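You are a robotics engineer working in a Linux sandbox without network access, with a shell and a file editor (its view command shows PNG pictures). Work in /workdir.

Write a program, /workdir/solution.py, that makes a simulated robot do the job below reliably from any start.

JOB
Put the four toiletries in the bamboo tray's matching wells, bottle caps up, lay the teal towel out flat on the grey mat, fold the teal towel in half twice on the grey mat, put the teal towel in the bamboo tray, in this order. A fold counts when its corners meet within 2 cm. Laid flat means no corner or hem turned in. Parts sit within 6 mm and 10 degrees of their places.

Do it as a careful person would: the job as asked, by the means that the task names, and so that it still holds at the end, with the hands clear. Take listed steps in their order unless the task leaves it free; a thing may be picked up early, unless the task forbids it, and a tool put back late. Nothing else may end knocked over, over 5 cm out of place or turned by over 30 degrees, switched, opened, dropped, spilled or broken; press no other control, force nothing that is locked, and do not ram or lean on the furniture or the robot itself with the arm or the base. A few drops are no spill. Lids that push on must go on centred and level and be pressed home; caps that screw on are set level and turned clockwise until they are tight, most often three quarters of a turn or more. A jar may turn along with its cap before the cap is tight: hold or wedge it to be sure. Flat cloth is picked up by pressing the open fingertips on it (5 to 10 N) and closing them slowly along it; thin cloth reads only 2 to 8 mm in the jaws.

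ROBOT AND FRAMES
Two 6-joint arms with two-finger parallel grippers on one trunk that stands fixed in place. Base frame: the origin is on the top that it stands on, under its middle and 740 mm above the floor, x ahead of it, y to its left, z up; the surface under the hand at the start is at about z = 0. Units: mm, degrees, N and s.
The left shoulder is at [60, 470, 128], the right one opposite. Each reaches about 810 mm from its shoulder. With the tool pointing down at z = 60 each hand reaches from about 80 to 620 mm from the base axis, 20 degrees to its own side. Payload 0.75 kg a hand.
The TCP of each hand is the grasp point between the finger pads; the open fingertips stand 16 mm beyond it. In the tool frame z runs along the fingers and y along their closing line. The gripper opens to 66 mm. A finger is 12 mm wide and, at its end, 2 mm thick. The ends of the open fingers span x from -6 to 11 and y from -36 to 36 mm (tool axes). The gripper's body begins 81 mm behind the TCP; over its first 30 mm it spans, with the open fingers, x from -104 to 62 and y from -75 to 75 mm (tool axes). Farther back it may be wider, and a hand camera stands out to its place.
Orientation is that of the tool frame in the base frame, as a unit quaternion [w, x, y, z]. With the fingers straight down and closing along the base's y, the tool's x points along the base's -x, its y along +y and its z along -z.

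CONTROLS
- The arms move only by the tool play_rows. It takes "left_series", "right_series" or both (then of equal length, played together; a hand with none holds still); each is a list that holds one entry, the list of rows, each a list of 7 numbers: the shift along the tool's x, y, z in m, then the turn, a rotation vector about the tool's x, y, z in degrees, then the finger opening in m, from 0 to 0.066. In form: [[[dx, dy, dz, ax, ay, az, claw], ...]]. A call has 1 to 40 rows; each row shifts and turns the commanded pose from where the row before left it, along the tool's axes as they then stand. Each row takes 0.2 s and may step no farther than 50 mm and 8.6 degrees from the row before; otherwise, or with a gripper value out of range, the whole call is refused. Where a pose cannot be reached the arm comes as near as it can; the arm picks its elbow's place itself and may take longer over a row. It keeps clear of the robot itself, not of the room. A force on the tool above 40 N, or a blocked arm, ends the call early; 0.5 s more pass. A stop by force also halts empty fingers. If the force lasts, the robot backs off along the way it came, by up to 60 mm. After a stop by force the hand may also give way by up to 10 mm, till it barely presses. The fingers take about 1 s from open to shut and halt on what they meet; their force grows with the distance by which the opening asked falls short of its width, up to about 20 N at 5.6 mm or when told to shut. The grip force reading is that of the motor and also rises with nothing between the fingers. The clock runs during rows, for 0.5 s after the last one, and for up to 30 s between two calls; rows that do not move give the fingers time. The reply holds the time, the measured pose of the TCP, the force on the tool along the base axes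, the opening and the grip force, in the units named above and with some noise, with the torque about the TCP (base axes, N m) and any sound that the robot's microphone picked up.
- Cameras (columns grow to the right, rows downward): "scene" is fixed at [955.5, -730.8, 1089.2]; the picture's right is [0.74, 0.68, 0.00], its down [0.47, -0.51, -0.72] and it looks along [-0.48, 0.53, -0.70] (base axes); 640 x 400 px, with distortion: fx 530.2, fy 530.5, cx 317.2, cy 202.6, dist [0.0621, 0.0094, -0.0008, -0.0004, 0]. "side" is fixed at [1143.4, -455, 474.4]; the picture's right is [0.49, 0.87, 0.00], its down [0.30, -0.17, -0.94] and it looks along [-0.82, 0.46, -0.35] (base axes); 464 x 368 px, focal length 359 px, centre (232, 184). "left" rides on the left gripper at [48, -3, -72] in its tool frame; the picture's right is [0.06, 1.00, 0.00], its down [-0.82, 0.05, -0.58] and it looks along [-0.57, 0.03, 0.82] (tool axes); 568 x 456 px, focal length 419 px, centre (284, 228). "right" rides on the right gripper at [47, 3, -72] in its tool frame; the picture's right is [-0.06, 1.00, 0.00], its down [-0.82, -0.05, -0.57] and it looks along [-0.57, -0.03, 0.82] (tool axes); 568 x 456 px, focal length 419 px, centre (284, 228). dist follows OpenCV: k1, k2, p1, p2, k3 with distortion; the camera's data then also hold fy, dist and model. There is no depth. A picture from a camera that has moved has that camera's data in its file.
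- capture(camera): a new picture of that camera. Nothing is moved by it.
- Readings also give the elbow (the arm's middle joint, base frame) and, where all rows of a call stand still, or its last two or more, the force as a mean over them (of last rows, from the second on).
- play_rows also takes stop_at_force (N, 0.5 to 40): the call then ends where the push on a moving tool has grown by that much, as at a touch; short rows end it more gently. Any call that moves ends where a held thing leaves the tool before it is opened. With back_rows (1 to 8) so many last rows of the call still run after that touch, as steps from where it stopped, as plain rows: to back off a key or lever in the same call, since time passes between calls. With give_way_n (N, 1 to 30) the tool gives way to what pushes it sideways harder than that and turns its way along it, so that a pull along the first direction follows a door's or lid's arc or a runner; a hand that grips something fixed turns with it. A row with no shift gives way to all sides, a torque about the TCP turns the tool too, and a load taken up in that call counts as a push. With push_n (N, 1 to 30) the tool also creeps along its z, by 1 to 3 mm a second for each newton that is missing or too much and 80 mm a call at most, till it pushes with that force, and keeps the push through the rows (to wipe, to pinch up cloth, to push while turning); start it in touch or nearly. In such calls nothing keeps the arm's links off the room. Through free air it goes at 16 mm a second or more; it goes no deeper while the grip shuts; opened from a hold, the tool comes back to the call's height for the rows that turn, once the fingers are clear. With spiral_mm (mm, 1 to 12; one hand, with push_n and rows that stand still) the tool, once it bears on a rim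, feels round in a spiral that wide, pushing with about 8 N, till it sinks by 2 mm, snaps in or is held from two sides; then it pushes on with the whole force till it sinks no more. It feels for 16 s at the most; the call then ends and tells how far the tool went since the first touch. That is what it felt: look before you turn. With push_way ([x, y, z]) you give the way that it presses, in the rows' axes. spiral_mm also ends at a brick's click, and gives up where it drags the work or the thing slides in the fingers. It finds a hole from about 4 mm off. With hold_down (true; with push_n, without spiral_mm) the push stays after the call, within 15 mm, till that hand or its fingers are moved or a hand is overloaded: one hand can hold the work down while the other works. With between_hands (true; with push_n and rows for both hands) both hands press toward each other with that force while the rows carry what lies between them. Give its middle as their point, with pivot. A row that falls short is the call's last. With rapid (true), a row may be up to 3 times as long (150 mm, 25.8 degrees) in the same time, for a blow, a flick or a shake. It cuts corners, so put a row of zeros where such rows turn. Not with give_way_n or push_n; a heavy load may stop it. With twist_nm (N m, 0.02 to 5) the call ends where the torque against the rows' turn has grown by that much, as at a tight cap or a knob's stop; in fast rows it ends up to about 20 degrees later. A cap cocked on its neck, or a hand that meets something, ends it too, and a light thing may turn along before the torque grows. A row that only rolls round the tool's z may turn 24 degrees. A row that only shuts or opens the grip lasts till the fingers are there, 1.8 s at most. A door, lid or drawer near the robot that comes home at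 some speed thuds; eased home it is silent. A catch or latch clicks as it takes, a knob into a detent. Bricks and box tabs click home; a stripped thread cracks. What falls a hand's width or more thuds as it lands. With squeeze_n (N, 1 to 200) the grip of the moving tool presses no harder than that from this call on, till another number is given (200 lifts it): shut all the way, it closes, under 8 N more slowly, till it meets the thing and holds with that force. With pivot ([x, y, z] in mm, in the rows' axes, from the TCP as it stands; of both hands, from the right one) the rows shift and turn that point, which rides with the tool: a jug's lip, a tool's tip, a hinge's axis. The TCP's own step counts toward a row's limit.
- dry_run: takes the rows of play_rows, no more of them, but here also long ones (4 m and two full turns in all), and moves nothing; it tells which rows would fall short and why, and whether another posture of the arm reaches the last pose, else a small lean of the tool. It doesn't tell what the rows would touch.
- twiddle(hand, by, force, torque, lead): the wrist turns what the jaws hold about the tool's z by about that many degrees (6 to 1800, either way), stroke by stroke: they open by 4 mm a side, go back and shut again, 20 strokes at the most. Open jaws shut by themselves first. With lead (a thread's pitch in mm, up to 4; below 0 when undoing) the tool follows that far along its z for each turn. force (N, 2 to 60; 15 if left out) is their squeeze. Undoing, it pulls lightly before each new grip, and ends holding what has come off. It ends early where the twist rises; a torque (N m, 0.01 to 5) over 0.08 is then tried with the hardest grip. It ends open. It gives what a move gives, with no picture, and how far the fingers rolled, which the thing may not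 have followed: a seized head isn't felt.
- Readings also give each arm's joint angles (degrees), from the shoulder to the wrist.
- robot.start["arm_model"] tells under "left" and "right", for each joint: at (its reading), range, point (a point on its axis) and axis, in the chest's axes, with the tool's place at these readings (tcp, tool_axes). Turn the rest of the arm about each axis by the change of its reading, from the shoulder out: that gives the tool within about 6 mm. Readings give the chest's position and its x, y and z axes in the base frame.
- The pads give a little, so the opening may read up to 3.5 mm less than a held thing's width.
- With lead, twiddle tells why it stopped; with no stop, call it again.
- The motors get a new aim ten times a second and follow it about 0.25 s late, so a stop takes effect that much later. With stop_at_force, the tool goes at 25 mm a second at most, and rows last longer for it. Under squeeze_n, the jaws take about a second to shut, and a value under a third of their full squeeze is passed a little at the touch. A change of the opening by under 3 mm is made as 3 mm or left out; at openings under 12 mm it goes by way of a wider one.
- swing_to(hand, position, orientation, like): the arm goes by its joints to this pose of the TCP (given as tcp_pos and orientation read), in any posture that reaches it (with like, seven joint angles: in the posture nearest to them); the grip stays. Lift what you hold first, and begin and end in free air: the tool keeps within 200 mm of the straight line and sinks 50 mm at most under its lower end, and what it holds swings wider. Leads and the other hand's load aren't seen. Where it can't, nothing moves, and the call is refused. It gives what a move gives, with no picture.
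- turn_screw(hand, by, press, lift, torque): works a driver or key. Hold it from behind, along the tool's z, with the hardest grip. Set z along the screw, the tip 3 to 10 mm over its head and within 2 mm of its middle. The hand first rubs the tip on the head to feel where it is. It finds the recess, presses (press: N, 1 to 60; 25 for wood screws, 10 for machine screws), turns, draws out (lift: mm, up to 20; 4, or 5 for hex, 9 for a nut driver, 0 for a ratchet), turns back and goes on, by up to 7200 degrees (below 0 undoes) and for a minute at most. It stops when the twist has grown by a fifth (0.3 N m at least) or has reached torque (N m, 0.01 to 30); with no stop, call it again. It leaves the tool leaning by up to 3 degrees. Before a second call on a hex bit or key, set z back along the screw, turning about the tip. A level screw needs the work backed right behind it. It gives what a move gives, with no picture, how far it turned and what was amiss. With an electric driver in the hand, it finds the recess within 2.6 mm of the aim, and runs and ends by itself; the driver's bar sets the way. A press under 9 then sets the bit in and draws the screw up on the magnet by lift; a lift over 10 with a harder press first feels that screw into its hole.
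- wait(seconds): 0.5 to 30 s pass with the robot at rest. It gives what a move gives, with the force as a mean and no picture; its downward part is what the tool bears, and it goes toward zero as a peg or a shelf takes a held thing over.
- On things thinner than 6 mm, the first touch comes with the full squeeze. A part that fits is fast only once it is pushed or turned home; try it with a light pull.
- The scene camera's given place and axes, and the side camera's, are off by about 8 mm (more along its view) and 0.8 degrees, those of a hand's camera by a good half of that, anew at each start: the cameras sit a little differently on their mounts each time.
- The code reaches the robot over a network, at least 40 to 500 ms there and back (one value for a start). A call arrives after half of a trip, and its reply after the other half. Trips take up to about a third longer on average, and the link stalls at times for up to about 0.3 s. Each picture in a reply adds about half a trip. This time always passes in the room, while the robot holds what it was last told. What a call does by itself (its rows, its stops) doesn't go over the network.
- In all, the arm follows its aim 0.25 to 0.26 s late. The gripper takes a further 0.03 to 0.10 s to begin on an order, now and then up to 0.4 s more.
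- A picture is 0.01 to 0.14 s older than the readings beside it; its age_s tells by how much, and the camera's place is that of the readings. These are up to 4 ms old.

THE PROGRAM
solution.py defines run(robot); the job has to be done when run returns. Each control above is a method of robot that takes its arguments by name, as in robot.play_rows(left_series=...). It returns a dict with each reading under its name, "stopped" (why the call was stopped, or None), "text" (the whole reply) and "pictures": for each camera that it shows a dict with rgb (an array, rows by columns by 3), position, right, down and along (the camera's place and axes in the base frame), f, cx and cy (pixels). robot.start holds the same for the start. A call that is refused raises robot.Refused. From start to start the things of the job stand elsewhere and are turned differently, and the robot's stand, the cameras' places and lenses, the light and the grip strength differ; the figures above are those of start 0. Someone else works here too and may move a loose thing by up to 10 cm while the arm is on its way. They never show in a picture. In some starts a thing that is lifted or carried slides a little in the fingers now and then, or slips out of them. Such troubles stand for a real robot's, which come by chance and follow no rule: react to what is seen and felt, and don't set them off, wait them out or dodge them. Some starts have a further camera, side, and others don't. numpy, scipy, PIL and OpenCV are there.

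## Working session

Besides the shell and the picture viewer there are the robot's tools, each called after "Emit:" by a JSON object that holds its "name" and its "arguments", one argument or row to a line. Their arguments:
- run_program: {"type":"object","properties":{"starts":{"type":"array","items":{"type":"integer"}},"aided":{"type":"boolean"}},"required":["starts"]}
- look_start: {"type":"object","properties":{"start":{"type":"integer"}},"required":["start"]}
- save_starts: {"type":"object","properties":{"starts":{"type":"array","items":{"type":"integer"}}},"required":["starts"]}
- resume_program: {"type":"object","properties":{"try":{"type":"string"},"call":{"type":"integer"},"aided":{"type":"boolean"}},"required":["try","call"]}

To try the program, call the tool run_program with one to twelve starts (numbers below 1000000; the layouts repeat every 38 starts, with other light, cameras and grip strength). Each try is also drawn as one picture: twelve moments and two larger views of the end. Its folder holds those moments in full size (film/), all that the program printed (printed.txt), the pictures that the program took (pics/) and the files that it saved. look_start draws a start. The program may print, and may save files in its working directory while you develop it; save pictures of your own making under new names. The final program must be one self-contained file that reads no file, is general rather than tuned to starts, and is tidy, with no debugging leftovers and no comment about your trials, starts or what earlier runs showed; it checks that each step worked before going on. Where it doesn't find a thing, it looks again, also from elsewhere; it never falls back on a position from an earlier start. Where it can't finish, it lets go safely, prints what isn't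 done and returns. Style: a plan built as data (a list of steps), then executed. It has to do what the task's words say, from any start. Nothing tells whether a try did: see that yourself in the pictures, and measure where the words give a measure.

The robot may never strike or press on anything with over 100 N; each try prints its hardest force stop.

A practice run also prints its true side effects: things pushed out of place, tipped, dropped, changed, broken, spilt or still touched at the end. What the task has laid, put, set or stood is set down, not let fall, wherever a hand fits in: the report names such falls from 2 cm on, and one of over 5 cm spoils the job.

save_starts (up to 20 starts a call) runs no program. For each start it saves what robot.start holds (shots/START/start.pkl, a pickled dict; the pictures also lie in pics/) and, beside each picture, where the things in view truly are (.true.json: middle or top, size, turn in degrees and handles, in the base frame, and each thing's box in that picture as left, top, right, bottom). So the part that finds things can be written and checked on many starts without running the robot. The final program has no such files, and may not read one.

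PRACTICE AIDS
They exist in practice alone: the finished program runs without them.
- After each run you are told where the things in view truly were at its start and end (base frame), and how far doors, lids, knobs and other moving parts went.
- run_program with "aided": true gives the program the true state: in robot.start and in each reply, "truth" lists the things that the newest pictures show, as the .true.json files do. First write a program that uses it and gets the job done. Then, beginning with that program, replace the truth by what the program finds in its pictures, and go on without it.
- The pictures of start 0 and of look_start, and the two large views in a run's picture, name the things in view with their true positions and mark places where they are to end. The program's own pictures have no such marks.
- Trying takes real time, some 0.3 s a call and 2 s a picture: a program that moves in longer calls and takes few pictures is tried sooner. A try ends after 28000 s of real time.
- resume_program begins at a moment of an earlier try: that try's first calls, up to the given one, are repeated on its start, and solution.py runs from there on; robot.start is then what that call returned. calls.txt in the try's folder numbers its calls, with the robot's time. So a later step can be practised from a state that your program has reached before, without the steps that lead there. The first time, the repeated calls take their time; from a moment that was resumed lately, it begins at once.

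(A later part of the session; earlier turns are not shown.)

Emit:
{"name": "run_program", "arguments": {
  "starts": [1,2,6,13,15,17,24,25,33,40,44,47],
  "aided": true
}}

```text
start 1: the program ran to its end; ended at 747 s after 362 calls; force stops 0; side effects: none; picture: runs/033_start1/film.png
truly, at the start (base frame, mm): boxed soap middle [526.0, 456.0, 11.0], turned 27.0 degrees; toothpaste carton middle [566.0, 204.0, 38.0], turned -102.0 degrees; little shampoo bottle middle [520.0, 274.0, 39.0], turned 68.0 degrees; little shampoo bottle middle [421.0, 573.0, 39.0], turned 33.0 degrees; teal towel middle [398.0, -383.0, 21.0], its own corners [[405.0, -428.0, 3.0], [307.0, -450.0, 10.0], [436.0, -258.0, 3.0], [533.0, -410.0, 3.0]], 32% lying open; grey mat top [385.0, -30.0, 0.0], turned 90.0 degrees; bamboo tray top [338.0, 391.0, 6.0], turned 90.0 degrees; bamboo tray middle [338.0, 360.0, 12.0], turned 90.0 degrees
truly, at the end (base frame, mm): boxed soap middle [422.0, 258.0, 27.0], turned -90.0 degrees; toothpaste carton middle [345.0, 260.0, 44.0], turned -90.0 degrees; little shampoo bottle middle [237.0, 259.0, 45.0], turned 53.0 degrees; little shampoo bottle middle [294.0, 259.0, 45.0], turned -57.0 degrees; teal towel middle [340.0, 391.0, 18.0], its own corners [[237.0, 326.0, 15.0], [240.0, 325.0, 9.0], [242.0, 330.0, 27.0], [239.0, 331.0, 21.0]], 26% lying open; grey mat top [385.0, -30.0, 0.0], turned 90.0 degrees; bamboo tray top [338.0, 391.0, 6.0], turned 90.0 degrees; bamboo tray middle [338.0, 360.0, 12.0], turned 90.0 degrees
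done: find the mat and the tray
done: put the toiletries in their wells
done: lay the towel out flat on the mat
done: fold the towel in half
done: fold the towel in half again
done: put the towel in the tray
done: leave the toiletries in their wells

start 2: the program ran to its end; ended at 2152 s after 1118 calls; force stops 4, the hardest at 46 N; side effects: none; picture: runs/033_start2/film.png
truly, at the start (base frame, mm): boxed soap middle [529.0, 256.0, 11.0], turned 83.0 degrees; toothpaste carton middle [549.0, 385.0, 38.0], turned 10.0 degrees; little shampoo bottle middle [357.0, 556.0, 39.0], turned 119.0 degrees; little shampoo bottle middle [540.0, 462.0, 39.0], turned 42.0 degrees; teal towel middle [422.0, -357.0, 21.0], its own corners [[448.0, -384.0, 3.0], [376.0, -462.0, 10.0], [349.0, -208.0, 3.0], [566.0, -333.0, 3.0]], 35% lying open; grey mat top [385.0, -30.0, 0.0], turned 90.0 degrees; bamboo tray top [338.0, 391.0, 6.0], turned 90.0 degrees; bamboo tray middle [338.0, 360.0, 12.0], turned 90.0 degrees
truly, at the end (base frame, mm): boxed soap middle [423.0, 258.0, 27.0], turned 90.0 degrees; toothpaste carton middle [346.0, 258.0, 44.0], turned -90.0 degrees; little shampoo bottle middle [236.0, 259.0, 45.0], turned 29.0 degrees; little shampoo bottle middle [295.0, 258.0, 45.0], turned -3.0 degrees; teal towel middle [371.0, -303.0, 17.0], its own corners [[381.0, -325.0, 3.0], [354.0, -315.0, 3.0], [335.0, -180.0, 3.0], [358.0, -156.0, 6.0]], 31% lying open; grey mat top [385.0, -30.0, 0.0], turned 90.0 degrees; bamboo tray top [339.0, 391.0, 6.0], turned 90.0 degrees; bamboo tray middle [339.0, 360.0, 12.0], turned 90.0 degrees
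done: find the mat and the tray
done: put the toiletries in their wells
done: lay the towel out flat on the mat
done: fold the towel in half
to do again: fold the towel in half
to do again: lay the towel out flat on the mat
lay the towel out flat on the mat: the fingers hold more than one layer
lay the towel out flat on the mat: the fingers hold more than one layer
done: lay the towel out flat on the mat
done: fold the towel in half
done: fold the towel in half again
to do again: fold the towel in half again
to do again: fold the towel in half
to do again: lay the towel out flat on the mat
lay the towel out flat on the mat: stopped in row 4 (left hand): the force on the tool passed its limit at 40 N (the readings are from after the stop); the commanded pose is now the measured one
lay the towel out flat on the mat: stopped in row 4 (left hand): the force on the tool passed its limit at 45 N (the readings are from after the stop); the commanded pose is now the measured one
done: lay the towel out flat on the mat
done: fold the towel in half
done: fold the towel in half again
to do again: fold the towel in half again
to do again: fold the towel in half
to do again: lay the towel out flat on the mat
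lay the towel out flat on the mat: stopped in row 4 (left hand): the force on the tool passed its limit at 46 N (the readings are from after the stop); the commanded pose is now the measured one
lay the towel out flat on the mat: stopped in row 5 (left hand): the force on the tool passed its limit at 40 N (the readings are from after the stop); the commanded pose is now the measured one
done: lay the towel out flat on the mat
done: fold the towel in half
done: fold the towel in half again
put the towel in the tray: the fingers do not hold all the layers
put the towel in the tray: the fingers do not hold all the layers
to do again: fold the towel in half again
to do again: fold the towel in half
to do again: lay the towel out flat on the mat

start 6: the program ran to its end; ended at 589 s after 344 calls; force stops 0; side effects: none; picture: runs/033_start6/film.png
truly, at the start (base frame, mm): boxed soap middle [567.0, 199.0, 11.0], turned 173.0 degrees; toothpaste carton middle [596.0, 340.0, 38.0], turned -178.0 degrees; little shampoo bottle middle [415.0, 507.0, 39.0], turned 162.0 degrees; little shampoo bottle middle [596.0, 483.0, 39.0], turned -140.0 degrees; teal towel middle [431.0, -429.0, 20.0], its own corners [[432.0, -471.0, 3.0], [323.0, -478.0, 17.0], [480.0, -307.0, 3.0], [565.0, -487.0, 3.0]], 33% lying open; grey mat top [435.0, -80.0, 0.0], turned 90.0 degrees; bamboo tray top [388.0, 341.0, 6.0], turned 90.0 degrees; bamboo tray middle [388.0, 310.0, 12.0], turned 90.0 degrees
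truly, at the end (base frame, mm): boxed soap middle [470.0, 210.0, 27.0], turned 90.0 degrees; toothpaste carton middle [396.0, 210.0, 44.0], turned 90.0 degrees; little shampoo bottle middle [286.0, 208.0, 45.0], turned 73.0 degrees; little shampoo bottle middle [343.0, 209.0, 45.0], turned 156.0 degrees; teal towel middle [387.0, 336.0, 18.0], its own corners [[287.0, 268.0, 22.0], [293.0, 271.0, 28.0], [288.0, 273.0, 10.0], [281.0, 274.0, 16.0]], 26% lying open; grey mat top [435.0, -80.0, 0.0], turned 90.0 degrees; bamboo tray top [388.0, 341.0, 6.0], turned 90.0 degrees; bamboo tray middle [388.0, 310.0, 12.0], turned 90.0 degrees
done: find the mat and the tray
done: put the toiletries in their wells
lay the towel out flat on the mat: the fingers hold more than one layer
done: lay the towel out flat on the mat
done: fold the towel in half
done: fold the towel in half again
done: put the towel in the tray
done: leave the toiletries in their wells

start 13: the program ran to its end; ended at 813 s after 472 calls; force stops 0; side effects: none; picture: runs/033_start13/film.png
truly, at the start (base frame, mm): boxed soap middle [555.0, 222.0, 11.0], turned -180.0 degrees; toothpaste carton middle [534.0, 308.0, 38.0], turned -19.0 degrees; little shampoo bottle middle [551.0, 422.0, 39.0], turned -107.0 degrees; little shampoo bottle middle [561.0, 492.0, 39.0], turned 123.0 degrees; teal towel middle [414.0, -422.0, 20.0], its own corners [[439.0, -445.0, 2.0], [372.0, -528.0, 14.0], [358.0, -302.0, 3.0], [548.0, -373.0, 3.0]], 33% lying open; grey mat top [385.0, -30.0, 0.0], turned 90.0 degrees; bamboo tray top [338.0, 391.0, 6.0], turned 90.0 degrees; bamboo tray middle [338.0, 360.0, 12.0], turned 90.0 degrees
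truly, at the end (base frame, mm): boxed soap middle [422.0, 258.0, 27.0], turned 90.0 degrees; toothpaste carton middle [348.0, 258.0, 44.0], turned -90.0 degrees; little shampoo bottle middle [235.0, 258.0, 45.0], turned -136.0 degrees; little shampoo bottle middle [293.0, 258.0, 45.0], turned 123.0 degrees; teal towel middle [340.0, 395.0, 19.0], its own corners [[242.0, 330.0, 15.0], [244.0, 322.0, 9.0], [246.0, 320.0, 27.0], [243.0, 320.0, 21.0]], 25% lying open; grey mat top [385.0, -30.0, 0.0], turned 90.0 degrees; bamboo tray top [338.0, 391.0, 6.0], turned 90.0 degrees; bamboo tray middle [338.0, 360.0, 12.0], turned 90.0 degrees
done: find the mat and the tray
done: put the toiletries in their wells
lay the towel out flat on the mat: the fingers hold more than one layer
done: lay the towel out flat on the mat
done: fold the towel in half
done: fold the towel in half again
to do again: fold the towel in half again
to do again: fold the towel in half
to do again: lay the towel out flat on the mat
lay the towel out flat on the mat: the fingers hold more than one layer
lay the towel out flat on the mat: the fingers hold more than one layer
done: lay the towel out flat on the mat
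done: fold the towel in half
done: fold the towel in half again
done: put the towel in the tray
done: leave the toiletries in their wells

start 15: the program ran to its end; ended at 2135 s after 1118 calls; force stops 1, the hardest at 40 N; side effects: none; picture: runs/033_start15/film.png
truly, at the start (base frame, mm): boxed soap middle [558.0, 245.0, 11.0], turned 129.0 degrees; toothpaste carton middle [535.0, 377.0, 38.0], turned -65.0 degrees; little shampoo bottle middle [541.0, 574.0, 39.0], turned -134.0 degrees; little shampoo bottle middle [551.0, 453.0, 39.0], turned -52.0 degrees; teal towel middle [368.0, -375.0, 20.0], its own corners [[407.0, -400.0, 3.0], [326.0, -482.0, 14.0], [319.0, -255.0, 3.0], [500.0, -320.0, 3.0]], 32% lying open; grey mat top [385.0, -30.0, 0.0], turned 90.0 degrees; bamboo tray top [338.0, 391.0, 6.0], turned 90.0 degrees; bamboo tray middle [338.0, 360.0, 12.0], turned 90.0 degrees
truly, at the end (base frame, mm): boxed soap middle [423.0, 258.0, 27.0], turned 90.0 degrees; toothpaste carton middle [348.0, 259.0, 44.0], turned -90.0 degrees; little shampoo bottle middle [294.0, 258.0, 45.0], turned 136.0 degrees; little shampoo bottle middle [237.0, 258.0, 45.0], turned -97.0 degrees; teal towel middle [447.0, -33.0, 7.0], its own corners [[414.0, -254.0, 3.0], [362.0, -211.0, 17.0], [409.0, 196.0, 3.0], [364.0, 150.0, 3.0]], 53% lying open; grey mat top [385.0, -30.0, 0.0], turned 90.0 degrees; bamboo tray top [339.0, 391.0, 6.0], turned 90.0 degrees; bamboo tray middle [339.0, 360.0, 12.0], turned 90.0 degrees
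done: find the mat and the tray
done: put the toiletries in their wells
done: lay the towel out flat on the mat
done: fold the towel in half
done: fold the towel in half again
to do again: fold the towel in half again
to do again: fold the towel in half
to do again: lay the towel out flat on the mat
done: lay the towel out flat on the mat
done: fold the towel in half
done: fold the towel in half again
to do again: fold the towel in half again
to do again: fold the towel in half
to do again: lay the towel out flat on the mat
lay the towel out flat on the mat: the fingers hold more than one layer
lay the towel out flat on the mat: the fingers hold more than one layer
done: lay the towel out flat on the mat
done: fold the towel in half
done: fold the towel in half again
to do again: fold the towel in half again
to do again: fold the towel in half
to do again: lay the towel out flat on the mat
lay the towel out flat on the mat: the fingers hold more than one layer
done: lay the towel out flat on the mat
done: fold the towel in half
done: fold the towel in half again
to do again: fold the towel in half again
to do again: fold the towel in half
to do again: lay the towel out flat on the mat
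lay the towel out flat on the mat: stopped in row 6 (right hand): the force on the tool passed its limit at 40 N (the readings are from after the stop); the commanded pose is now the measured one
lay the towel out flat on the mat: the fingers hold more than one layer

start 17: the program ran to its end; ended at 546 s after 345 calls; force stops 0; side effects: none; picture: runs/033_start17/film.png
truly, at the start (base frame, mm): boxed soap middle [573.0, 166.0, 11.0], turned 67.0 degrees; toothpaste carton middle [598.0, 327.0, 38.0], turned -10.0 degrees; little shampoo bottle middle [593.0, 430.0, 39.0], turned -84.0 degrees; little shampoo bottle middle [615.0, 261.0, 39.0], turned -2.0 degrees; teal towel middle [383.0, -447.0, 20.0], its own corners [[409.0, -480.0, 3.0], [339.0, -554.0, 7.0], [323.0, -324.0, 3.0], [531.0, -405.0, 3.0]], 36% lying open; grey mat top [435.0, -80.0, 0.0], turned 90.0 degrees; bamboo tray top [388.0, 341.0, 6.0], turned 90.0 degrees; bamboo tray middle [388.0, 310.0, 12.0], turned 90.0 degrees
truly, at the end (base frame, mm): boxed soap middle [472.0, 208.0, 27.0], turned -90.0 degrees; toothpaste carton middle [396.0, 209.0, 44.0], turned -90.0 degrees; little shampoo bottle middle [343.0, 209.0, 45.0], turned -114.0 degrees; little shampoo bottle middle [287.0, 209.0, 45.0], turned -18.0 degrees; teal towel middle [397.0, 342.0, 21.0], its own corners [[291.0, 294.0, 9.0], [310.0, 274.0, 9.0], [294.0, 281.0, 15.0], [297.0, 271.0, 22.0]], 26% lying open; grey mat top [435.0, -80.0, 0.0], turned 90.0 degrees; bamboo tray top [388.0, 341.0, 6.0], turned 90.0 degrees; bamboo tray middle [388.0, 310.0, 12.0], turned 90.0 degrees
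done: find the mat and the tray
done: put the toiletries in their wells
done: lay the towel out flat on the mat
done: fold the towel in half
done: fold the towel in half again
put the towel in the tray: the fingers do not hold all the layers
put the towel in the tray: the fingers do not hold all the layers
done: put the towel in the tray
done: leave the toiletries in their wells

start 24: the program ran to its end; ended at 690 s after 477 calls; force stops 0; side effects: none; picture: runs/033_start24/film.png
truly, at the start (base frame, mm): boxed soap middle [587.0, 204.0, 11.0], turned 164.0 degrees; toothpaste carton middle [429.0, 537.0, 38.0], turned 144.0 degrees; little shampoo bottle middle [560.0, 432.0, 39.0], turned -12.0 degrees; little shampoo bottle middle [576.0, 332.0, 39.0], turned -89.0 degrees; teal towel middle [399.0, -403.0, 20.0], its own corners [[427.0, -431.0, 3.0], [360.0, -513.0, 16.0], [344.0, -287.0, 3.0], [534.0, -332.0, 5.0]], 33% lying open; grey mat top [435.0, -80.0, 0.0], turned 90.0 degrees; bamboo tray top [388.0, 341.0, 6.0], turned 90.0 degrees; bamboo tray middle [388.0, 310.0, 12.0], turned 90.0 degrees
truly, at the end (base frame, mm): boxed soap middle [472.0, 208.0, 27.0], turned 90.0 degrees; toothpaste carton middle [398.0, 208.0, 44.0], turned 90.0 degrees; little shampoo bottle middle [344.0, 209.0, 45.0], turned -43.0 degrees; little shampoo bottle middle [286.0, 209.0, 45.0], turned -89.0 degrees; teal towel middle [363.0, 13.0, 13.0], its own corners [[290.0, 97.0, 3.0], [294.0, 102.0, 8.0], [297.0, 122.0, 8.0], [294.0, 120.0, 20.0]], 27% lying open; grey mat top [435.0, -80.0, 0.0], turned 90.0 degrees; bamboo tray top [388.0, 341.0, 6.0], turned 90.0 degrees; bamboo tray middle [388.0, 310.0, 12.0], turned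 90.0 degrees
done: find the mat and the tray
put the toiletries in their wells: the fingers did not close on the soap
done: put the toiletries in their wells
lay the towel out flat on the mat: the fingers hold more than one layer
done: lay the towel out flat on the mat
done: fold the towel in half
done: fold the towel in half again
put the towel in the tray: the left hand has no hold on the towel
put the towel in the tray: the fingers do not hold all the layers
put the towel in the tray: the fingers do not hold all the layers
put the towel in the tray: the left hand cannot take the towel at [370. 105.   7.]
put the towel in the tray: the left hand cannot take the towel at [370. 105.   7.]
put the towel in the tray: the left hand cannot take the towel at [370. 105.   7.]
put the towel in the tray: the left hand cannot take the towel at [370. 105.   7.]

start 25: the program ran to its end; ended at 2104 s after 992 calls; force stops 0; side effects: none; picture: runs/033_start25/film.png
truly, at the start (base frame, mm): boxed soap middle [565.0, 237.0, 11.0], turned -5.0 degrees; toothpaste carton middle [458.0, 536.0, 38.0], turned -37.0 degrees; little shampoo bottle middle [628.0, 216.0, 39.0], turned 138.0 degrees; little shampoo bottle middle [588.0, 384.0, 39.0], turned -22.0 degrees; teal towel middle [443.0, -355.0, 21.0], its own corners [[472.0, -383.0, 3.0], [405.0, -462.0, 11.0], [388.0, -227.0, 3.0], [566.0, -297.0, 3.0]], 32% lying open; grey mat top [435.0, -80.0, 0.0], turned 90.0 degrees; bamboo tray top [388.0, 341.0, 6.0], turned 90.0 degrees; bamboo tray middle [388.0, 310.0, 12.0], turned 90.0 degrees
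truly, at the end (base frame, mm): boxed soap middle [473.0, 209.0, 27.0], turned -90.0 degrees; toothpaste carton middle [397.0, 207.0, 44.0], turned -90.0 degrees; little shampoo bottle middle [344.0, 208.0, 45.0], turned 17.0 degrees; little shampoo bottle middle [285.0, 208.0, 45.0], turned -22.0 degrees; teal towel middle [454.0, -124.0, 15.0], its own corners [[419.0, 7.0, 4.0], [550.0, 78.0, 4.0], [518.0, -119.0, 7.0], [512.0, -364.0, 13.0]], 36% lying open; grey mat top [435.0, -80.0, 0.0], turned 90.0 degrees; bamboo tray top [388.0, 341.0, 6.0], turned 90.0 degrees; bamboo tray middle [388.0, 310.0, 12.0], turned 90.0 degrees; tea service leaflet middle [-176.0, -40.0, 133.0], turned -90.0 degrees
done: find the mat and the tray
done: put the toiletries in their wells
done: lay the towel out flat on the mat
done: fold the towel in half
done: fold the towel in half again
to do again: fold the towel in half again
to do again: fold the towel in half
to do again: lay the towel out flat on the mat
done: lay the towel out flat on the mat
done: fold the towel in half
to do again: fold the towel in half
to do again: lay the towel out flat on the mat
lay the towel out flat on the mat: stopped in row 5 (left hand): the arm was blocked; the commanded pose is now the measured one
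lay the towel out flat on the mat: the fingers hold more than one layer
lay the towel out flat on the mat: stopped in row 12 (left hand): the arm was blocked; the commanded pose is now the measured one
lay the towel out flat on the mat: the fingers hold more than one layer
done: lay the towel out flat on the mat
to do again: lay the towel out flat on the mat
done: lay the towel out flat on the mat
done: fold the towel in half
to do again: fold the towel in half
to do again: lay the towel out flat on the mat
lay the towel out flat on the mat: stopped in row 5 (left hand): the arm was blocked; the commanded pose is now the measured one

start 33: the program ran to its end; ended at 2498 s after 1264 calls; force stops 0; side effects: none; picture: runs/033_start33/film.png
truly, at the start (base frame, mm): boxed soap middle [495.0, 203.0, 11.0], turned -13.0 degrees; toothpaste carton middle [578.0, 601.0, 38.0], turned 80.0 degrees; little shampoo bottle middle [613.0, 275.0, 39.0], turned -55.0 degrees; little shampoo bottle middle [592.0, 530.0, 39.0], turned 107.0 degrees; teal towel middle [401.0, -327.0, 20.0], its own corners [[406.0, -362.0, 3.0], [298.0, -379.0, 10.0], [431.0, -192.0, 3.0], [532.0, -369.0, 3.0]], 33% lying open; grey mat top [435.0, 20.0, 0.0], turned 90.0 degrees; bamboo tray top [388.0, 441.0, 6.0], turned 90.0 degrees; bamboo tray middle [388.0, 410.0, 12.0], turned 90.0 degrees
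truly, at the end (base frame, mm): boxed soap middle [472.0, 308.0, 27.0], turned -90.0 degrees; toothpaste carton middle [398.0, 308.0, 44.0], turned 90.0 degrees; little shampoo bottle middle [286.0, 308.0, 45.0], turned -70.0 degrees; little shampoo bottle middle [343.0, 309.0, 45.0], turned 31.0 degrees; teal towel middle [335.0, -263.0, 11.0], its own corners [[310.0, -280.0, 3.0], [274.0, -46.0, 9.0], [359.0, -158.0, 17.0], [337.0, -375.0, 3.0]], 49% lying open; grey mat top [435.0, 20.0, 0.0], turned 90.0 degrees; bamboo tray top [388.0, 441.0, 6.0], turned 90.0 degrees; tea service leaflet middle [-176.0, 60.0, 133.0], turned -90.0 degrees; bamboo tray middle [388.0, 410.0, 12.0], turned 90.0 degrees
done: find the mat and the tray
done: put the toiletries in their wells
lay the towel out flat on the mat: stopped in row 12 (right hand): the held thing left the tool; the commanded pose is now the measured one
done: lay the towel out flat on the mat
done: fold the towel in half
done: fold the towel in half again
put the towel in the tray: the fingers do not hold all the layers
put the towel in the tray: the fingers do not hold all the layers
to do again: fold the towel in half again
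to do again: fold the towel in half
to do again: lay the towel out flat on the mat
lay the towel out flat on the mat: the right hand has no hold on the towel
lay the towel out flat on the mat: the fingers hold more than one layer
done: lay the towel out flat on the mat
done: fold the towel in half
done: fold the towel in half again
to do again: fold the towel in half again
to do again: fold the towel in half
to do again: lay the towel out flat on the mat
done: lay the towel out flat on the mat
done: fold the towel in half
done: fold the towel in half again
to do again: fold the towel in half again
to do again: fold the towel in half
to do again: lay the towel out flat on the mat
lay the towel out flat on the mat: stopped in row 3 (right hand): the held thing left the tool; the commanded pose is now the measured one
done: lay the towel out flat on the mat
done: fold the towel in half
done: fold the towel in half again
to do again: fold the towel in half again
to do again: fold the towel in half
to do again: lay the towel out flat on the mat
done: lay the towel out flat on the mat
done: fold the towel in half
done: fold the towel in half again
to do again: fold the towel in half again
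to do again: fold the towel in half
to do again: lay the towel out flat on the mat

start 40: the program ran to its end; ended at 2061 s after 1153 calls; force stops 2, the hardest at 45 N; side effects: none; picture: runs/033_start40/film.png
truly, at the start (base frame, mm): boxed soap middle [529.0, 256.0, 11.0], turned 83.0 degrees; toothpaste carton middle [549.0, 385.0, 38.0], turned 10.0 degrees; little shampoo bottle middle [357.0, 556.0, 39.0], turned 119.0 degrees; little shampoo bottle middle [540.0, 462.0, 39.0], turned 42.0 degrees; teal towel middle [422.0, -357.0, 21.0], its own corners [[448.0, -384.0, 3.0], [376.0, -462.0, 10.0], [349.0, -208.0, 3.0], [566.0, -333.0, 3.0]], 35% lying open; grey mat top [385.0, -30.0, 0.0], turned 90.0 degrees; bamboo tray top [338.0, 391.0, 6.0], turned 90.0 degrees; bamboo tray middle [338.0, 360.0, 12.0], turned 90.0 degrees
truly, at the end (base frame, mm): boxed soap middle [423.0, 259.0, 27.0], turned 90.0 degrees; toothpaste carton middle [347.0, 258.0, 44.0], turned -90.0 degrees; little shampoo bottle middle [236.0, 258.0, 45.0], turned 28.0 degrees; little shampoo bottle middle [294.0, 259.0, 45.0], turned -3.0 degrees; teal towel middle [429.0, 45.0, 27.0], its own corners [[392.0, -63.0, 8.0], [400.0, -54.0, 19.0], [392.0, -39.0, 4.0], [341.0, -14.0, 3.0]], 16% lying open; grey mat top [385.0, -30.0, 0.0], turned 90.0 degrees; bamboo tray top [339.0, 391.0, 6.0], turned 90.0 degrees; bamboo tray middle [339.0, 360.0, 12.0], turned 90.0 degrees
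done: find the mat and the tray
done: put the toiletries in their wells
lay the towel out flat on the mat: the fingers hold more than one layer
lay the towel out flat on the mat: the fingers hold more than one layer
lay the towel out flat on the mat: the fingers hold more than one layer
lay the towel out flat on the mat: the fingers hold more than one layer
lay the towel out flat on the mat: stopped in row 3 (right hand): the held thing left the tool; the commanded pose is now the measured one
done: lay the towel out flat on the mat
done: fold the towel in half
done: fold the towel in half again
to do again: fold the towel in half again
to do again: fold the towel in half
to do again: lay the towel out flat on the mat
lay the towel out flat on the mat: the fingers hold more than one layer
lay the towel out flat on the mat: the fingers hold more than one layer
done: lay the towel out flat on the mat
done: fold the towel in half
done: fold the towel in half again
to do again: fold the towel in half again
to do again: fold the towel in half
to do again: lay the towel out flat on the mat
lay the towel out flat on the mat: stopped in row 4 (left hand): the force on the tool passed its limit at 45 N (the readings are from after the stop); the commanded pose is now the measured one
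done: lay the towel out flat on the mat
done: fold the towel in half
done: fold the towel in half again
to do again: fold the towel in half again
to do again: fold the towel in half
to do again: lay the towel out flat on the mat
done: lay the towel out flat on the mat
done: fold the towel in half
done: fold the towel in half again
put the towel in the tray: the fingers do not hold all the layers
put the towel in the tray: the fingers do not hold all the layers
to do again: fold the towel in half again
to do again: fold the towel in half
to do again: lay the towel out flat on the mat
lay the towel out flat on the mat: stopped in row 4 (left hand): the force on the tool passed its limit at 41 N (the readings are from after the stop); the commanded pose is now the measured one
lay the towel out flat on the mat: the right hand has no hold on the towel

start 44: the program ran to its end; ended at 2142 s after 1124 calls; force stops 0; side effects: none; picture: runs/033_start44/film.png
truly, at the start (base frame, mm): boxed soap middle [567.0, 199.0, 11.0], turned 173.0 degrees; toothpaste carton middle [596.0, 340.0, 38.0], turned -178.0 degrees; little shampoo bottle middle [415.0, 507.0, 39.0], turned 162.0 degrees; little shampoo bottle middle [596.0, 483.0, 39.0], turned -140.0 degrees; teal towel middle [431.0, -429.0, 20.0], its own corners [[432.0, -471.0, 3.0], [323.0, -478.0, 17.0], [480.0, -307.0, 3.0], [565.0, -487.0, 3.0]], 33% lying open; grey mat top [435.0, -80.0, 0.0], turned 90.0 degrees; bamboo tray top [388.0, 341.0, 6.0], turned 90.0 degrees; bamboo tray middle [388.0, 310.0, 12.0], turned 90.0 degrees
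truly, at the end (base frame, mm): boxed soap middle [472.0, 212.0, 27.0], turned 91.0 degrees; toothpaste carton middle [397.0, 211.0, 44.0], turned 90.0 degrees; little shampoo bottle middle [285.0, 210.0, 45.0], turned 73.0 degrees; little shampoo bottle middle [344.0, 211.0, 45.0], turned 161.0 degrees; teal towel middle [468.0, -48.0, 20.0], its own corners [[419.0, -129.0, 12.0], [413.0, -116.0, 27.0], [372.0, -129.0, 12.0], [343.0, -91.0, 19.0]], 21% lying open; grey mat top [435.0, -80.0, 0.0], turned 90.0 degrees; bamboo tray top [387.0, 343.0, 6.0], turned 91.0 degrees; bamboo tray middle [388.0, 312.0, 12.0], turned 91.0 degrees
done: find the mat and the tray
done: put the toiletries in their wells
lay the towel out flat on the mat: the fingers hold more than one layer
done: lay the towel out flat on the mat
done: fold the towel in half
done: fold the towel in half again
to do again: fold the towel in half again
to do again: fold the towel in half
to do again: lay the towel out flat on the mat
lay the towel out flat on the mat: the fingers hold more than one layer
lay the towel out flat on the mat: the fingers hold more than one layer
lay the towel out flat on the mat: the fingers hold more than one layer
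done: lay the towel out flat on the mat
done: fold the towel in half
to do again: fold the towel in half
to do again: lay the towel out flat on the mat
done: lay the towel out flat on the mat
done: fold the towel in half
to do again: fold the towel in half
to do again: lay the towel out flat on the mat
lay the towel out flat on the mat: the fingers hold more than one layer
lay the towel out flat on the mat: the fingers hold more than one layer
lay the towel out flat on the mat: stopped in row 16 (left hand): the arm was blocked (upper arm on something outside); the commanded pose is now the measured one
done: lay the towel out flat on the mat
done: fold the towel in half
done: fold the towel in half again
put the towel in the tray: the fingers do not hold all the layers
put the towel in the tray: the fingers do not hold all the layers
to do again: fold the towel in half again
to do again: fold the towel in half
to do again: lay the towel out flat on the mat

start 47: the program ran to its end; ended at 1032 s after 603 calls; force stops 0; side effects: none; picture: runs/033_start47/film.png
truly, at the start (base frame, mm): boxed soap middle [537.0, 223.0, 11.0], turned -68.0 degrees; toothpaste carton middle [520.0, 398.0, 38.0], turned 166.0 degrees; little shampoo bottle middle [433.0, 551.0, 39.0], turned -137.0 degrees; little shampoo bottle middle [556.0, 465.0, 39.0], turned -144.0 degrees; teal towel middle [429.0, -360.0, 22.0], its own corners [[444.0, -400.0, 3.0], [343.0, -438.0, 13.0], [443.0, -229.0, 3.0], [545.0, -376.0, 4.0]], 30% lying open; grey mat top [385.0, -30.0, 0.0], turned 90.0 degrees; bamboo tray top [338.0, 391.0, 6.0], turned 90.0 degrees; bamboo tray middle [338.0, 360.0, 12.0], turned 90.0 degrees
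truly, at the end (base frame, mm): boxed soap middle [421.0, 259.0, 27.0], turned -90.0 degrees; toothpaste carton middle [347.0, 259.0, 44.0], turned 90.0 degrees; little shampoo bottle middle [236.0, 259.0, 45.0], turned 132.0 degrees; little shampoo bottle middle [294.0, 259.0, 45.0], turned -159.0 degrees; teal towel middle [378.0, -20.0, 4.0], its own corners [[231.0, 175.0, 5.0], [516.0, 181.0, 4.0], [515.0, -231.0, 11.0], [296.0, -66.0, 3.0]], 89% lying open; grey mat top [385.0, -30.0, 0.0], turned 90.0 degrees; bamboo tray top [338.0, 391.0, 6.0], turned 90.0 degrees; bamboo tray middle [338.0, 360.0, 12.0], turned 90.0 degrees
done: find the mat and the tray
done: put the toiletries in their wells
lay the towel out flat on the mat: the fingers hold more than one layer
lay the towel out flat on the mat: the fingers hold more than one layer
done: lay the towel out flat on the mat
done: fold the towel in half
done: fold the towel in half again
put the towel in the tray: the fingers do not hold all the layers
to do again: fold the towel in half again
to do again: fold the towel in half
to do again: lay the towel out flat on the mat
lay the towel out flat on the mat: the fingers hold more than one layer
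lay the towel out flat on the mat: the arms would meet
lay the towel out flat on the mat: the arms would meet
lay the towel out flat on the mat: the arms would meet
lay the towel out flat on the mat: the arms would meet
lay the towel out flat on the mat: the arms would meet
lay the towel out flat on the mat: the arms would meet
lay the towel out flat on the mat: the arms would meet
lay the towel out flat on the mat: the arms would meet
lay the towel out flat on the mat: the arms would meet
lay the towel out flat on the mat: the arms would meet
lay the towel out flat on the mat: the arms would meet
lay the towel out flat on the mat: the arms would meet
lay the towel out flat on the mat: the arms would meet
lay the towel out flat on the mat: the arms would meet
lay the towel out flat on the mat: the arms would meet
lay the towel out flat on the mat: the arms would meet
lay the towel out flat on the mat: the arms would meet
lay the towel out flat on the mat: the arms would meet
lay the towel out flat on the mat: the arms would meet
```

```bash
cd /workdir; for r in runs/033_start*; do echo "== $r"; grep -E "DONE|BACK|pinch left [^r]*$|gaps|FAILED|oblong" $r/dbg.txt | awk '/DONE fold the towel in half again/{f=1} f{print} /BACK lay|DONE put the towel/{f=0}' | cut -c1-170 | head -24; done
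```

```text
== runs/033_start1
[319 668s] DONE fold the towel in half again pairs [2, 6, 4, 6, 4, 2]
[319 668s] oblong? [205.9 143.8 195.3 147.6] 6.91 [90, 93, 90, 95] [3.1 7.8 4.6 0.5] 0.26
[334 689s] pinch left [315.  22.   7.] [-0.  -0.3 -1. ] 180
[340 704s] gaps 11.2
[352 730s] oblong? [139.5 215.  142.1 194.6] 11.97 [71, 89, 88, 95] [5.1 3.6 7.1 5.1] 0.24
[352 730s] DONE put the towel in the tray pairs [3, 6, 5, 5, 6, 3]
== runs/033_start13
[261 430s] DONE fold the towel in half again pairs [4, 1, 6, 5, 9, 7]
[261 430s] oblong? [207.6 147.2 200.3 138.8] 4.79 [88, 94, 97, 93] [3.5 3.9 3.3 1.2] 0.25
[276 447s] pinch left [312.  17.   7.] [-0.  -0.3 -1. ] 0
[282 464s] gaps 10.9
[294 488s] oblong? [124.3 211.2 145.1 199.1] 11.09 [39, 86, 94, 90] [20.5  3.7  2.7  7.4] 0.24
[294 488s] oblong? [124.9 212.  144.  195.1] 15.58 [16, 87, 96, 91] [56.7  3.4  1.   6.2] 0.24
[294 488s] BACK fold the towel in half again
[294 488s] oblong? [124.9 212.  144.  195.1] 15.58 [16, 87, 96, 91] [56.7  3.4  1.   6.2] 0.24
[294 488s] oblong? [110.9 194.9 144.1 192.4] 25.49 [0, 87, 96, 93] [2.5 3.7 1.6 6.6] 0.23
[294 488s] BACK fold the towel in half
[294 488s] oblong? [110.9 194.9 144.1 192.4] 25.49 [0, 87, 96, 93] [2.5 3.7 1.6 6.6] 0.23
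[294 488s] BACK lay the towel out flat on the mat
[426 740s] DONE fold the towel in half again pairs [6, 8, 9, 6, 6, 2]
[426 740s] oblong? [205.  143.5 196.4 148.3] 6.09 [83, 92, 90, 94] [5.5 6.7 3.8 3.1] 0.25
[441 757s] pinch left [302.  22.   7.] [ 0.  -0.3 -1. ] 0
[450 776s] gaps 11.2
[462 800s] oblong? [138.8 217.5 142.3 189.9] 10.09 [68, 77, 88, 93] [2.4 5.9 6.8 2. ] 0.24
[462 800s] DONE put the towel in the tray pairs [8, 11, 10, 3, 2, 3]
== runs/033_start15
[242 418s] DONE fold the towel in half again pairs [5, 4, 8, 1, 5, 6]
[242 418s] oblong? [207.5 153.7 194.8 146. ] 5.57 [89, 88, 89, 93] [1.3 7.3 4.  2. ] 0.26
[257 436s] pinch left [323.  21.   7.] [-0.  -0.3 -1. ] 180
[263 448s] gaps 11.3
[275 472s] oblong? [165.4 191.2 166.6 193.7] 24.84 [135, 50, 90, 86] [ 3.7 16.   2.7  6.6] 0.27
[275 472s] BACK fold the towel in half again
[275 472s] oblong? [165.4 191.2 166.6 193.7] 24.84 [135, 50, 90, 86] [ 3.7 16.   2.7  6.6] 0.27
[275 472s] oblong? [170.9 190.7 171.3 191.9] 22.94 [101, 48, 87, 89] [ 7.8 16.3  4.8  4.3] 0.27
[275 472s] BACK fold the towel in half
[275 472s] oblong? [170.9 190.7 171.3 191.9] 22.94 [101, 48, 87, 89] [ 7.8 16.3  4.8  4.3] 0.27
[275 472s] BACK lay the towel out flat on the mat
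[443 793s] DONE fold the towel in half again pairs [20, 25, 27, 6, 6, 4]
[443 793s] oblong? [210.7 147.1 201.8 140.6] 5.82 [90, 102, 93, 94] [3.2 3.3 3.9 0.3] 0.26
[458 810s] pinch left [311.  24.   7.] [-0.  -0.3 -1. ] 180
[464 823s] gaps 11.2
[476 847s] oblong? [157.4 205.1 146.4 200.8] 14.84 [111, 85, 97, 105] [9.  0.  2.7 1.4] 0.28
[476 847s] BACK fold the towel in half again
[476 847s] oblong? [157.4 205.1 146.4 200.8] 14.84 [111, 85, 97, 105] [9.  0.  2.7 1.4] 0.28
[476 847s] oblong? [160.4 204.3 148.6 198.8] 14.25 [116, 76, 97, 103] [7.3 0.  2.3 2.9] 0.28
[476 847s] BACK fold the towel in half
[476 847s] oblong? [160.4 204.3 148.6 198.8] 14.25 [116, 76, 97, 103] [7.3 0.  2.3 2.9] 0.28
[476 847s] BACK lay the towel out flat on the mat
[688 1277s] DONE fold the towel in half again pairs [4, 7, 6, 8, 7, 1]
[688 1277s] oblong? [204.3 138.7 199.4 147.9] 8.06 [93, 95, 90, 92] [1.2 6.1 5.  0.8] 0.26
== runs/033_start17
[247 400s] DONE fold the towel in half again pairs [3, 2, 9, 4, 6, 9]
[247 400s] oblong? [206.9 146.8 200.2 139.6] 5.3 [92, 93, 98, 99] [1.3 5.5 4.2 0.4] 0.26
[262 416s] pinch left [362.  18.   7.] [-0.  -0.3 -1. ] 0
[268 430s] gaps 9.6
[268 430s] FAILED the fingers do not hold all the layers
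[275 441s] oblong? [207.9 146.2 194.2 135.3] 7.32 [94, 96, 95, 97] [0.5 4.4 6.1 3.4] 0.26
[290 456s] pinch left [365.  39.   7.] [-0.  -0.3 -1. ] 0
[296 471s] gaps 9.9
[296 471s] FAILED the fingers do not hold all the layers
[303 481s] oblong? [209.4 147.7 194.2 135.8] 7.01 [92, 96, 93, 97] [1.9 4.4 6.5 4.8] 0.26
[318 497s] pinch left [366.  60.   7.] [-0.  -0.3 -1. ] 0
[324 512s] gaps 10.1
[335 534s] oblong? [140.7 198.5 158.9 193. ] 7.18 [101, 87, 89, 85] [3.6 0.6 3.9 5.2] 0.25
[335 534s] DONE put the towel in the tray pairs [28, 13, 24, 17, 13, 10]
== runs/033_start2
[554 1062s] DONE fold the towel in half again pairs [3, 5, 3, 6, 4, 2]
[554 1062s] oblong? [208.  151.6 201.7 136.2] 13.56 [88, 93, 94, 104] [3.2 5.4 9.  1.2] 0.26
[569 1080s] pinch left [321.  14.   7.] [-0.  -0.3 -1. ] 180
[575 1092s] gaps 11.3
[587 1116s] oblong? [185.1 217.9 160.8 196.1] 27.19 [117, 55, 94, 88] [8.  7.6 2.3 2.2] 0.29
[587 1116s] BACK fold the towel in half again
[587 1116s] oblong? [185.1 217.9 160.8 196.1] 27.19 [117, 55, 94, 88] [8.  7.6 2.3 2.2] 0.29
[587 1116s] oblong? [182.7 216.2 162.2 195.6] 23.49 [116, 52, 92, 90] [8.4 7.9 2.2 1.6] 0.29
[587 1116s] BACK fold the towel in half
[587 1116s] oblong? [182.7 216.2 162.2 195.6] 23.49 [116, 52, 92, 90] [8.4 7.9 2.2 1.6] 0.29
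[587 1116s] BACK lay the towel out flat on the mat
[751 1444s] DONE fold the towel in half again pairs [10, 12, 12, 5, 5, 0]
[751 1444s] oblong? [204.5 139.3 202.5 142.9] 11.79 [88, 95, 91, 93] [4.  6.7 8.2 3.7] 0.26
[766 1461s] pinch left [305.  17.   7.] [-0.  -0.3 -1. ] 180
[775 1478s] gaps 11.1
[787 1502s] BACK fold the towel in half again
[787 1502s] BACK fold the towel in half
[787 1502s] BACK lay the towel out flat on the mat
[988 1920s] DONE fold the towel in half again pairs [1, 5, 2, 4, 3, 7]
[988 1920s] oblong? [208.  145.7 202.4 136.3] 14.79 [93, 94, 95, 103] [ 1.5  3.1 11.1  0.9] 0.27
[1003 1937s] pinch left [299.  14.   7.] [-0.  -0.3 -1. ] 0
[1009 1953s] gaps 9.2
[1009 1953s] FAILED the fingers do not hold all the layers
[1016 1964s] oblong? [211.2 146.  199.  134. ] 4.97 [90, 93, 102, 95] [3.  3.8 0.9 2.9] 0.25
== runs/033_start24
[313 510s] DONE fold the towel in half again pairs [3, 19, 12, 19, 13, 8]
[313 510s] oblong? [216.1 150.6 209.1 128.5] 12.4 [90, 92, 111, 98] [3.6 4.7 3.8 1.9] 0.27
[328 526s] pinch left [369.  42.   7.] [ 0.  -0.3 -1. ] 0
[334 541s] gaps 6.5
[334 541s] FAILED the left hand has no hold on the towel
[341 552s] oblong? [212.9 150.3 209.7 130. ] 8.64 [92, 93, 103, 103] [3.5 4.4 3.3 0.2] 0.27
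[356 567s] pinch left [369.  61.   7.] [-0.  -0.3 -1. ] 180
[362 578s] gaps 7.8
[362 578s] FAILED the fingers do not hold all the layers
[369 585s] oblong? [214.3 149.3 209.5 134. ] 7.77 [91, 94, 99, 102] [3.5 4.8 3.4 0.9] 0.27
[384 601s] pinch left [369.  83.   7.] [-0.  -0.3 -1. ] 180
[390 612s] gaps 7.8
[390 612s] FAILED the fingers do not hold all the layers
[397 618s] oblong? [216.  149.2 212.1 133.8] 8.29 [92, 95, 98, 102] [4.4 3.6 3.5 2.7] 0.27
[412 634s] FAILED the left hand cannot take the towel at [370. 105.   7.]
[417 636s] oblong? [212.9 148.7 211.5 133.3] 10.46 [95, 95, 96, 106] [1.9 3.5 4.7 1.7] 0.27
[432 652s] FAILED the left hand cannot take the towel at [370. 105.   7.]
[437 654s] oblong? [213.  148.9 211.4 134.8] 7.96 [95, 95, 98, 101] [2.  3.4 3.6 2.9] 0.27
[452 670s] FAILED the left hand cannot take the towel at [370. 105.   7.]
[457 672s] oblong? [212.9 149.4 211.3 134. ] 8.16 [96, 94, 99, 102] [2.1 3.9 3.  2.6] 0.27
[472 688s] FAILED the left hand cannot take the towel at [370. 105.   7.]
[477 690s] oblong? [213.1 148.7 212.4 132.7] 10.52 [95, 95, 96, 105] [2.5 3.6 4.3 0.5] 0.27
== runs/033_start25
[291 589s] DONE fold the towel in half again pairs [4, 3, 6, 3, 3, 6]
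[291 589s] oblong? [205.6 154.  199.7 146.2] 6.06 [90, 91, 91, 102] [2.7 5.2 5.8 1.3] 0.26
[306 608s] pinch left [375.  21.   7.] [-0.  -0.3 -1. ] 0
[315 632s] gaps 11.5
[326 656s] oblong? [182.1 191.  158.  182.4] 20.07 [117, 61, 95, 97] [ 7.4 11.2  0.9  2.4] 0.28
[326 656s] BACK fold the towel in half again
[326 656s] oblong? [182.1 191.  158.  182.4] 20.07 [117, 61, 95, 97] [ 7.4 11.2  0.9  2.4] 0.28
[326 656s] oblong? [172.  199.  161.7 179.5] 13.74 [120, 59, 97, 93] [7.2 9.8 0.2 4. ] 0.28
[326 656s] BACK fold the towel in half
[326 656s] oblong? [172.  199.  161.7 179.5] 13.74 [120, 59, 97, 93] [7.2 9.8 0.2 4. ] 0.28
[326 656s] BACK lay the towel out flat on the mat
== runs/033_start33
[279 512s] DONE fold the towel in half again pairs [11, 6, 5, 5, 6, 2]
[279 512s] oblong? [210.  147.1 200.1 145.7] 4.69 [88, 97, 93, 95] [3.2 5.2 4.4 1.6] 0.26
[294 531s] pinch left [358.  24.   7.] [-0.  -0.3 -1. ] 180
[300 543s] gaps 9.0
[300 543s] FAILED the fingers do not hold all the layers
[307 550s] oblong? [216.3 145.2 200.6 140.6] 4.25 [88, 99, 98, 94] [2.4 5.8 4.7 2.4] 0.26
[322 568s] pinch left [364.  47.   7.] [-0.  -0.3 -1. ] 180
[328 581s] gaps 8.7
[328 581s] FAILED the fingers do not hold all the layers
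[335 588s] oblong? [215.9 139.2 200.1 137.7] 8.4 [89, 98, 100, 94] [1.9 6.7 4.6 2.8] 0.26
[350 606s] pinch left [365.  70.   7.] [-0.  -0.3 -1. ] 180
[356 619s] gaps 8.7
[368 644s] oblong? [156.5 232.8 156.3 188.2] 20.09 [55, 80, 92, 102] [0.  0.2 2.  0.3] 0.28
[368 644s] BACK fold the towel in half again
[368 644s] oblong? [156.5 232.8 156.3 188.2] 20.09 [55, 80, 92, 102] [0.  0.2 2.  0.3] 0.28
[368 644s] oblong? [155.  231.7 158.9 187.3] 18.46 [55, 72, 93, 100] [0.  0.5 2.1 0.9] 0.28
[368 644s] BACK fold the towel in half
[368 644s] oblong? [155.  231.7 158.9 187.3] 18.46 [55, 72, 93, 100] [0.  0.5 2.1 0.9] 0.28
[368 644s] BACK lay the towel out flat on the mat
[536 998s] DONE fold the towel in half again pairs [1, 4, 6, 5, 6, 4]
[536 998s] oblong? [206.  147.8 204.2 147. ] 3.64 [93, 92, 87, 92] [2.8 5.  4.3 1.6] 0.26
[551 1017s] pinch left [348.  18.   7.] [-0.  -0.3 -1. ] 180
[557 1030s] gaps 11.1
[569 1060s] oblong? [174.2 229.4 157.1 200.5] 28.21 [82, 87, 91, 89] [6.4 0.  2.4 2.8] 0.27
== runs/033_start40
[360 610s] DONE fold the towel in half again pairs [7, 2, 1, 7, 6, 1]
[360 610s] oblong? [206.8 150.  197.1 142.5] 6.05 [87, 93, 100, 99] [4.  5.  4.6 1.7] 0.26
[375 626s] pinch left [322.  15.   7.] [-0.  -0.3 -1. ] 180
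[381 638s] gaps 12.6
[393 662s] oblong? [173.3 210.7 152.9 186.4] 22.74 [82, 79, 91, 104] [14.   0.2  2.9  4.1] 0.27
[393 662s] BACK fold the towel in half again
[393 662s] oblong? [173.3 210.7 152.9 186.4] 22.74 [82, 79, 91, 104] [14.   0.2  2.9  4.1] 0.27
[393 662s] oblong? [171.8 212.  155.9 181.3] 20.02 [85, 72, 89, 107] [12.7  0.   2.6  3.8] 0.26
[393 662s] BACK fold the towel in half
[393 662s] oblong? [171.8 212.  155.9 181.3] 20.02 [85, 72, 89, 107] [12.7  0.   2.6  3.8] 0.26
[393 662s] BACK lay the towel out flat on the mat
[619 1101s] DONE fold the towel in half again pairs [4, 1, 8, 4, 9, 7]
[619 1101s] oblong? [204.8 148.8 198.9 136.3] 7.68 [88, 94, 104, 95] [2.5 4.6 2.5 0. ] 0.25
[634 1117s] pinch left [315.  16.   7.] [-0.  -0.3 -1. ] 180
[643 1132s] gaps 11.2
[655 1160s] BACK fold the towel in half again
[655 1160s] BACK fold the towel in half
[655 1160s] BACK lay the towel out flat on the mat
[834 1518s] DONE fold the towel in half again pairs [9, 5, 12, 4, 11, 10]
[834 1518s] oblong? [206.  145.5 197.5 147.4] 7.29 [85, 93, 94, 88] [4.7 6.3 4.  4.3] 0.25
[849 1534s] pinch left [295.  19.   7.] [ 0.  -0.3 -1. ] 0
[858 1552s] gaps 11.1
[870 1575s] BACK fold the towel in half again
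[870 1575s] BACK fold the towel in half
== runs/033_start44
[263 436s] DONE fold the towel in half again pairs [2, 6, 1, 8, 1, 7]
[263 436s] oblong? [213.1 149.8 191.5 144. ] 11.07 [88, 97, 107, 101] [3.7 5.4 2.6 1.2] 0.27
[278 452s] pinch left [359.  35.   7.] [-0.  -0.3 -1. ] 0
[287 472s] gaps 11.5
[298 495s] oblong? [133.9 198.8 148.  183.1] 8.23 [138, 82, 95, 97] [0.  0.3 0.  5. ] 0.25
[298 495s] BACK fold the towel in half again
[298 495s] oblong? [133.9 198.8 148.  183.1] 8.23 [138, 82, 95, 97] [0.  0.3 0.  5. ] 0.25
[298 495s] oblong? [134.2 196.2 148.  180.6] 10.95 [142, 78, 96, 95] [0. 0. 1. 5.] 0.25
[298 495s] BACK fold the towel in half
[298 495s] oblong? [134.2 196.2 148.  180.6] 10.95 [142, 78, 96, 95] [0. 0. 1. 5.] 0.25
[298 495s] BACK lay the towel out flat on the mat
[1010 1946s] DONE fold the towel in half again pairs [5, 3, 0, 8, 5, 3]
[1010 1946s] oblong? [205.6 145.7 198.6 150.2] 5.17 [90, 93, 92, 95] [2.9 6.1 3.6 2.2] 0.26
[1025 1963s] pinch left [359.  19.   7.] [-0.  -0.3 -1. ] 0
[1031 1979s] gaps 9.2
[1031 1979s] FAILED the fingers do not hold all the layers
[1038 1990s] oblong? [207.8 150.6 202.2 138.8] 7.86 [91, 93, 93, 100] [3.6 5.9 4.7 0.1] 0.26
[1053 2006s] pinch left [370.  39.   7.] [-0.  -0.3 -1. ] 0
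[1063 2027s] gaps 9.8
[1063 2027s] FAILED the fingers do not hold all the layers
[1070 2038s] oblong? [209.9 148.7 199.8 138.4] 9.71 [93, 95, 94, 98] [1.9 5.4 3.7 2.1] 0.26
[1085 2054s] pinch left [369.  63.   7.] [-0.  -0.3 -1. ] 180
[1091 2065s] gaps 12.3
[1102 2096s] BACK fold the towel in half again
== runs/033_start47
[363 608s] DONE fold the towel in half again pairs [7, 4, 4, 3, 6, 5]
[363 608s] oblong? [207.9 145.4 203.1 140.6] 7.14 [85, 95, 100, 89] [4.2 4.4 2.2 2.7] 0.25
[378 624s] pinch left [291.  20.   7.] [ 0.  -0.3 -1. ] 0
[388 645s] gaps 8.8
[388 645s] FAILED the fingers do not hold all the layers
[395 655s] oblong? [209.4 145.4 202.5 140. ] 8.67 [88, 97, 102, 85] [3.7 4.9 2.7 4.8] 0.25
[410 671s] pinch left [286.  43.   7.] [ 0.  -0.3 -1. ] 0
[416 686s] gaps 10.7
[427 709s] oblong? [133.1 209.9 143.6 197.6] 8.57 [45, 89, 90, 90] [21.5  4.6  3.1  2.6] 0.24
[427 709s] oblong? [133.9 212.  144.5 193.2] 15.04 [18, 90, 90, 90] [62.5  4.   2.7  2.9] 0.24
[427 709s] BACK fold the towel in half again
[427 709s] oblong? [133.9 212.  144.5 193.2] 15.04 [18, 90, 90, 90] [62.5  4.   2.7  2.9] 0.24
[427 709s] oblong? [136.  211.  145.2 190. ] 15.57 [20, 91, 90, 90] [56.1  3.4  3.2  3.4] 0.23
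[427 709s] BACK fold the towel in half
[427 709s] oblong? [136.  211.  145.2 190. ] 15.57 [20, 91, 90, 90] [56.1  3.4  3.2  3.4] 0.23
[427 709s] BACK lay the towel out flat on the mat
== runs/033_start6
[302 522s] DONE fold the towel in half again pairs [6, 5, 5, 6, 7, 1]
[302 522s] oblong? [205.4 143.7 197.4 145. ] 7.51 [91, 95, 95, 98] [3.2 6.6 3.7 0.3] 0.26
[317 539s] pinch left [354.  12.   7.] [-0.  -0.3 -1. ] 0
[323 555s] gaps 11.2
[334 577s] oblong? [137.  212.7 147.3 195.6] 4.71 [88, 89, 94, 90] [3.5 4.6 5.5 3.4] 0.24
[334 577s] DONE put the towel in the tray pairs [7, 5, 8, 5, 12, 7]
```

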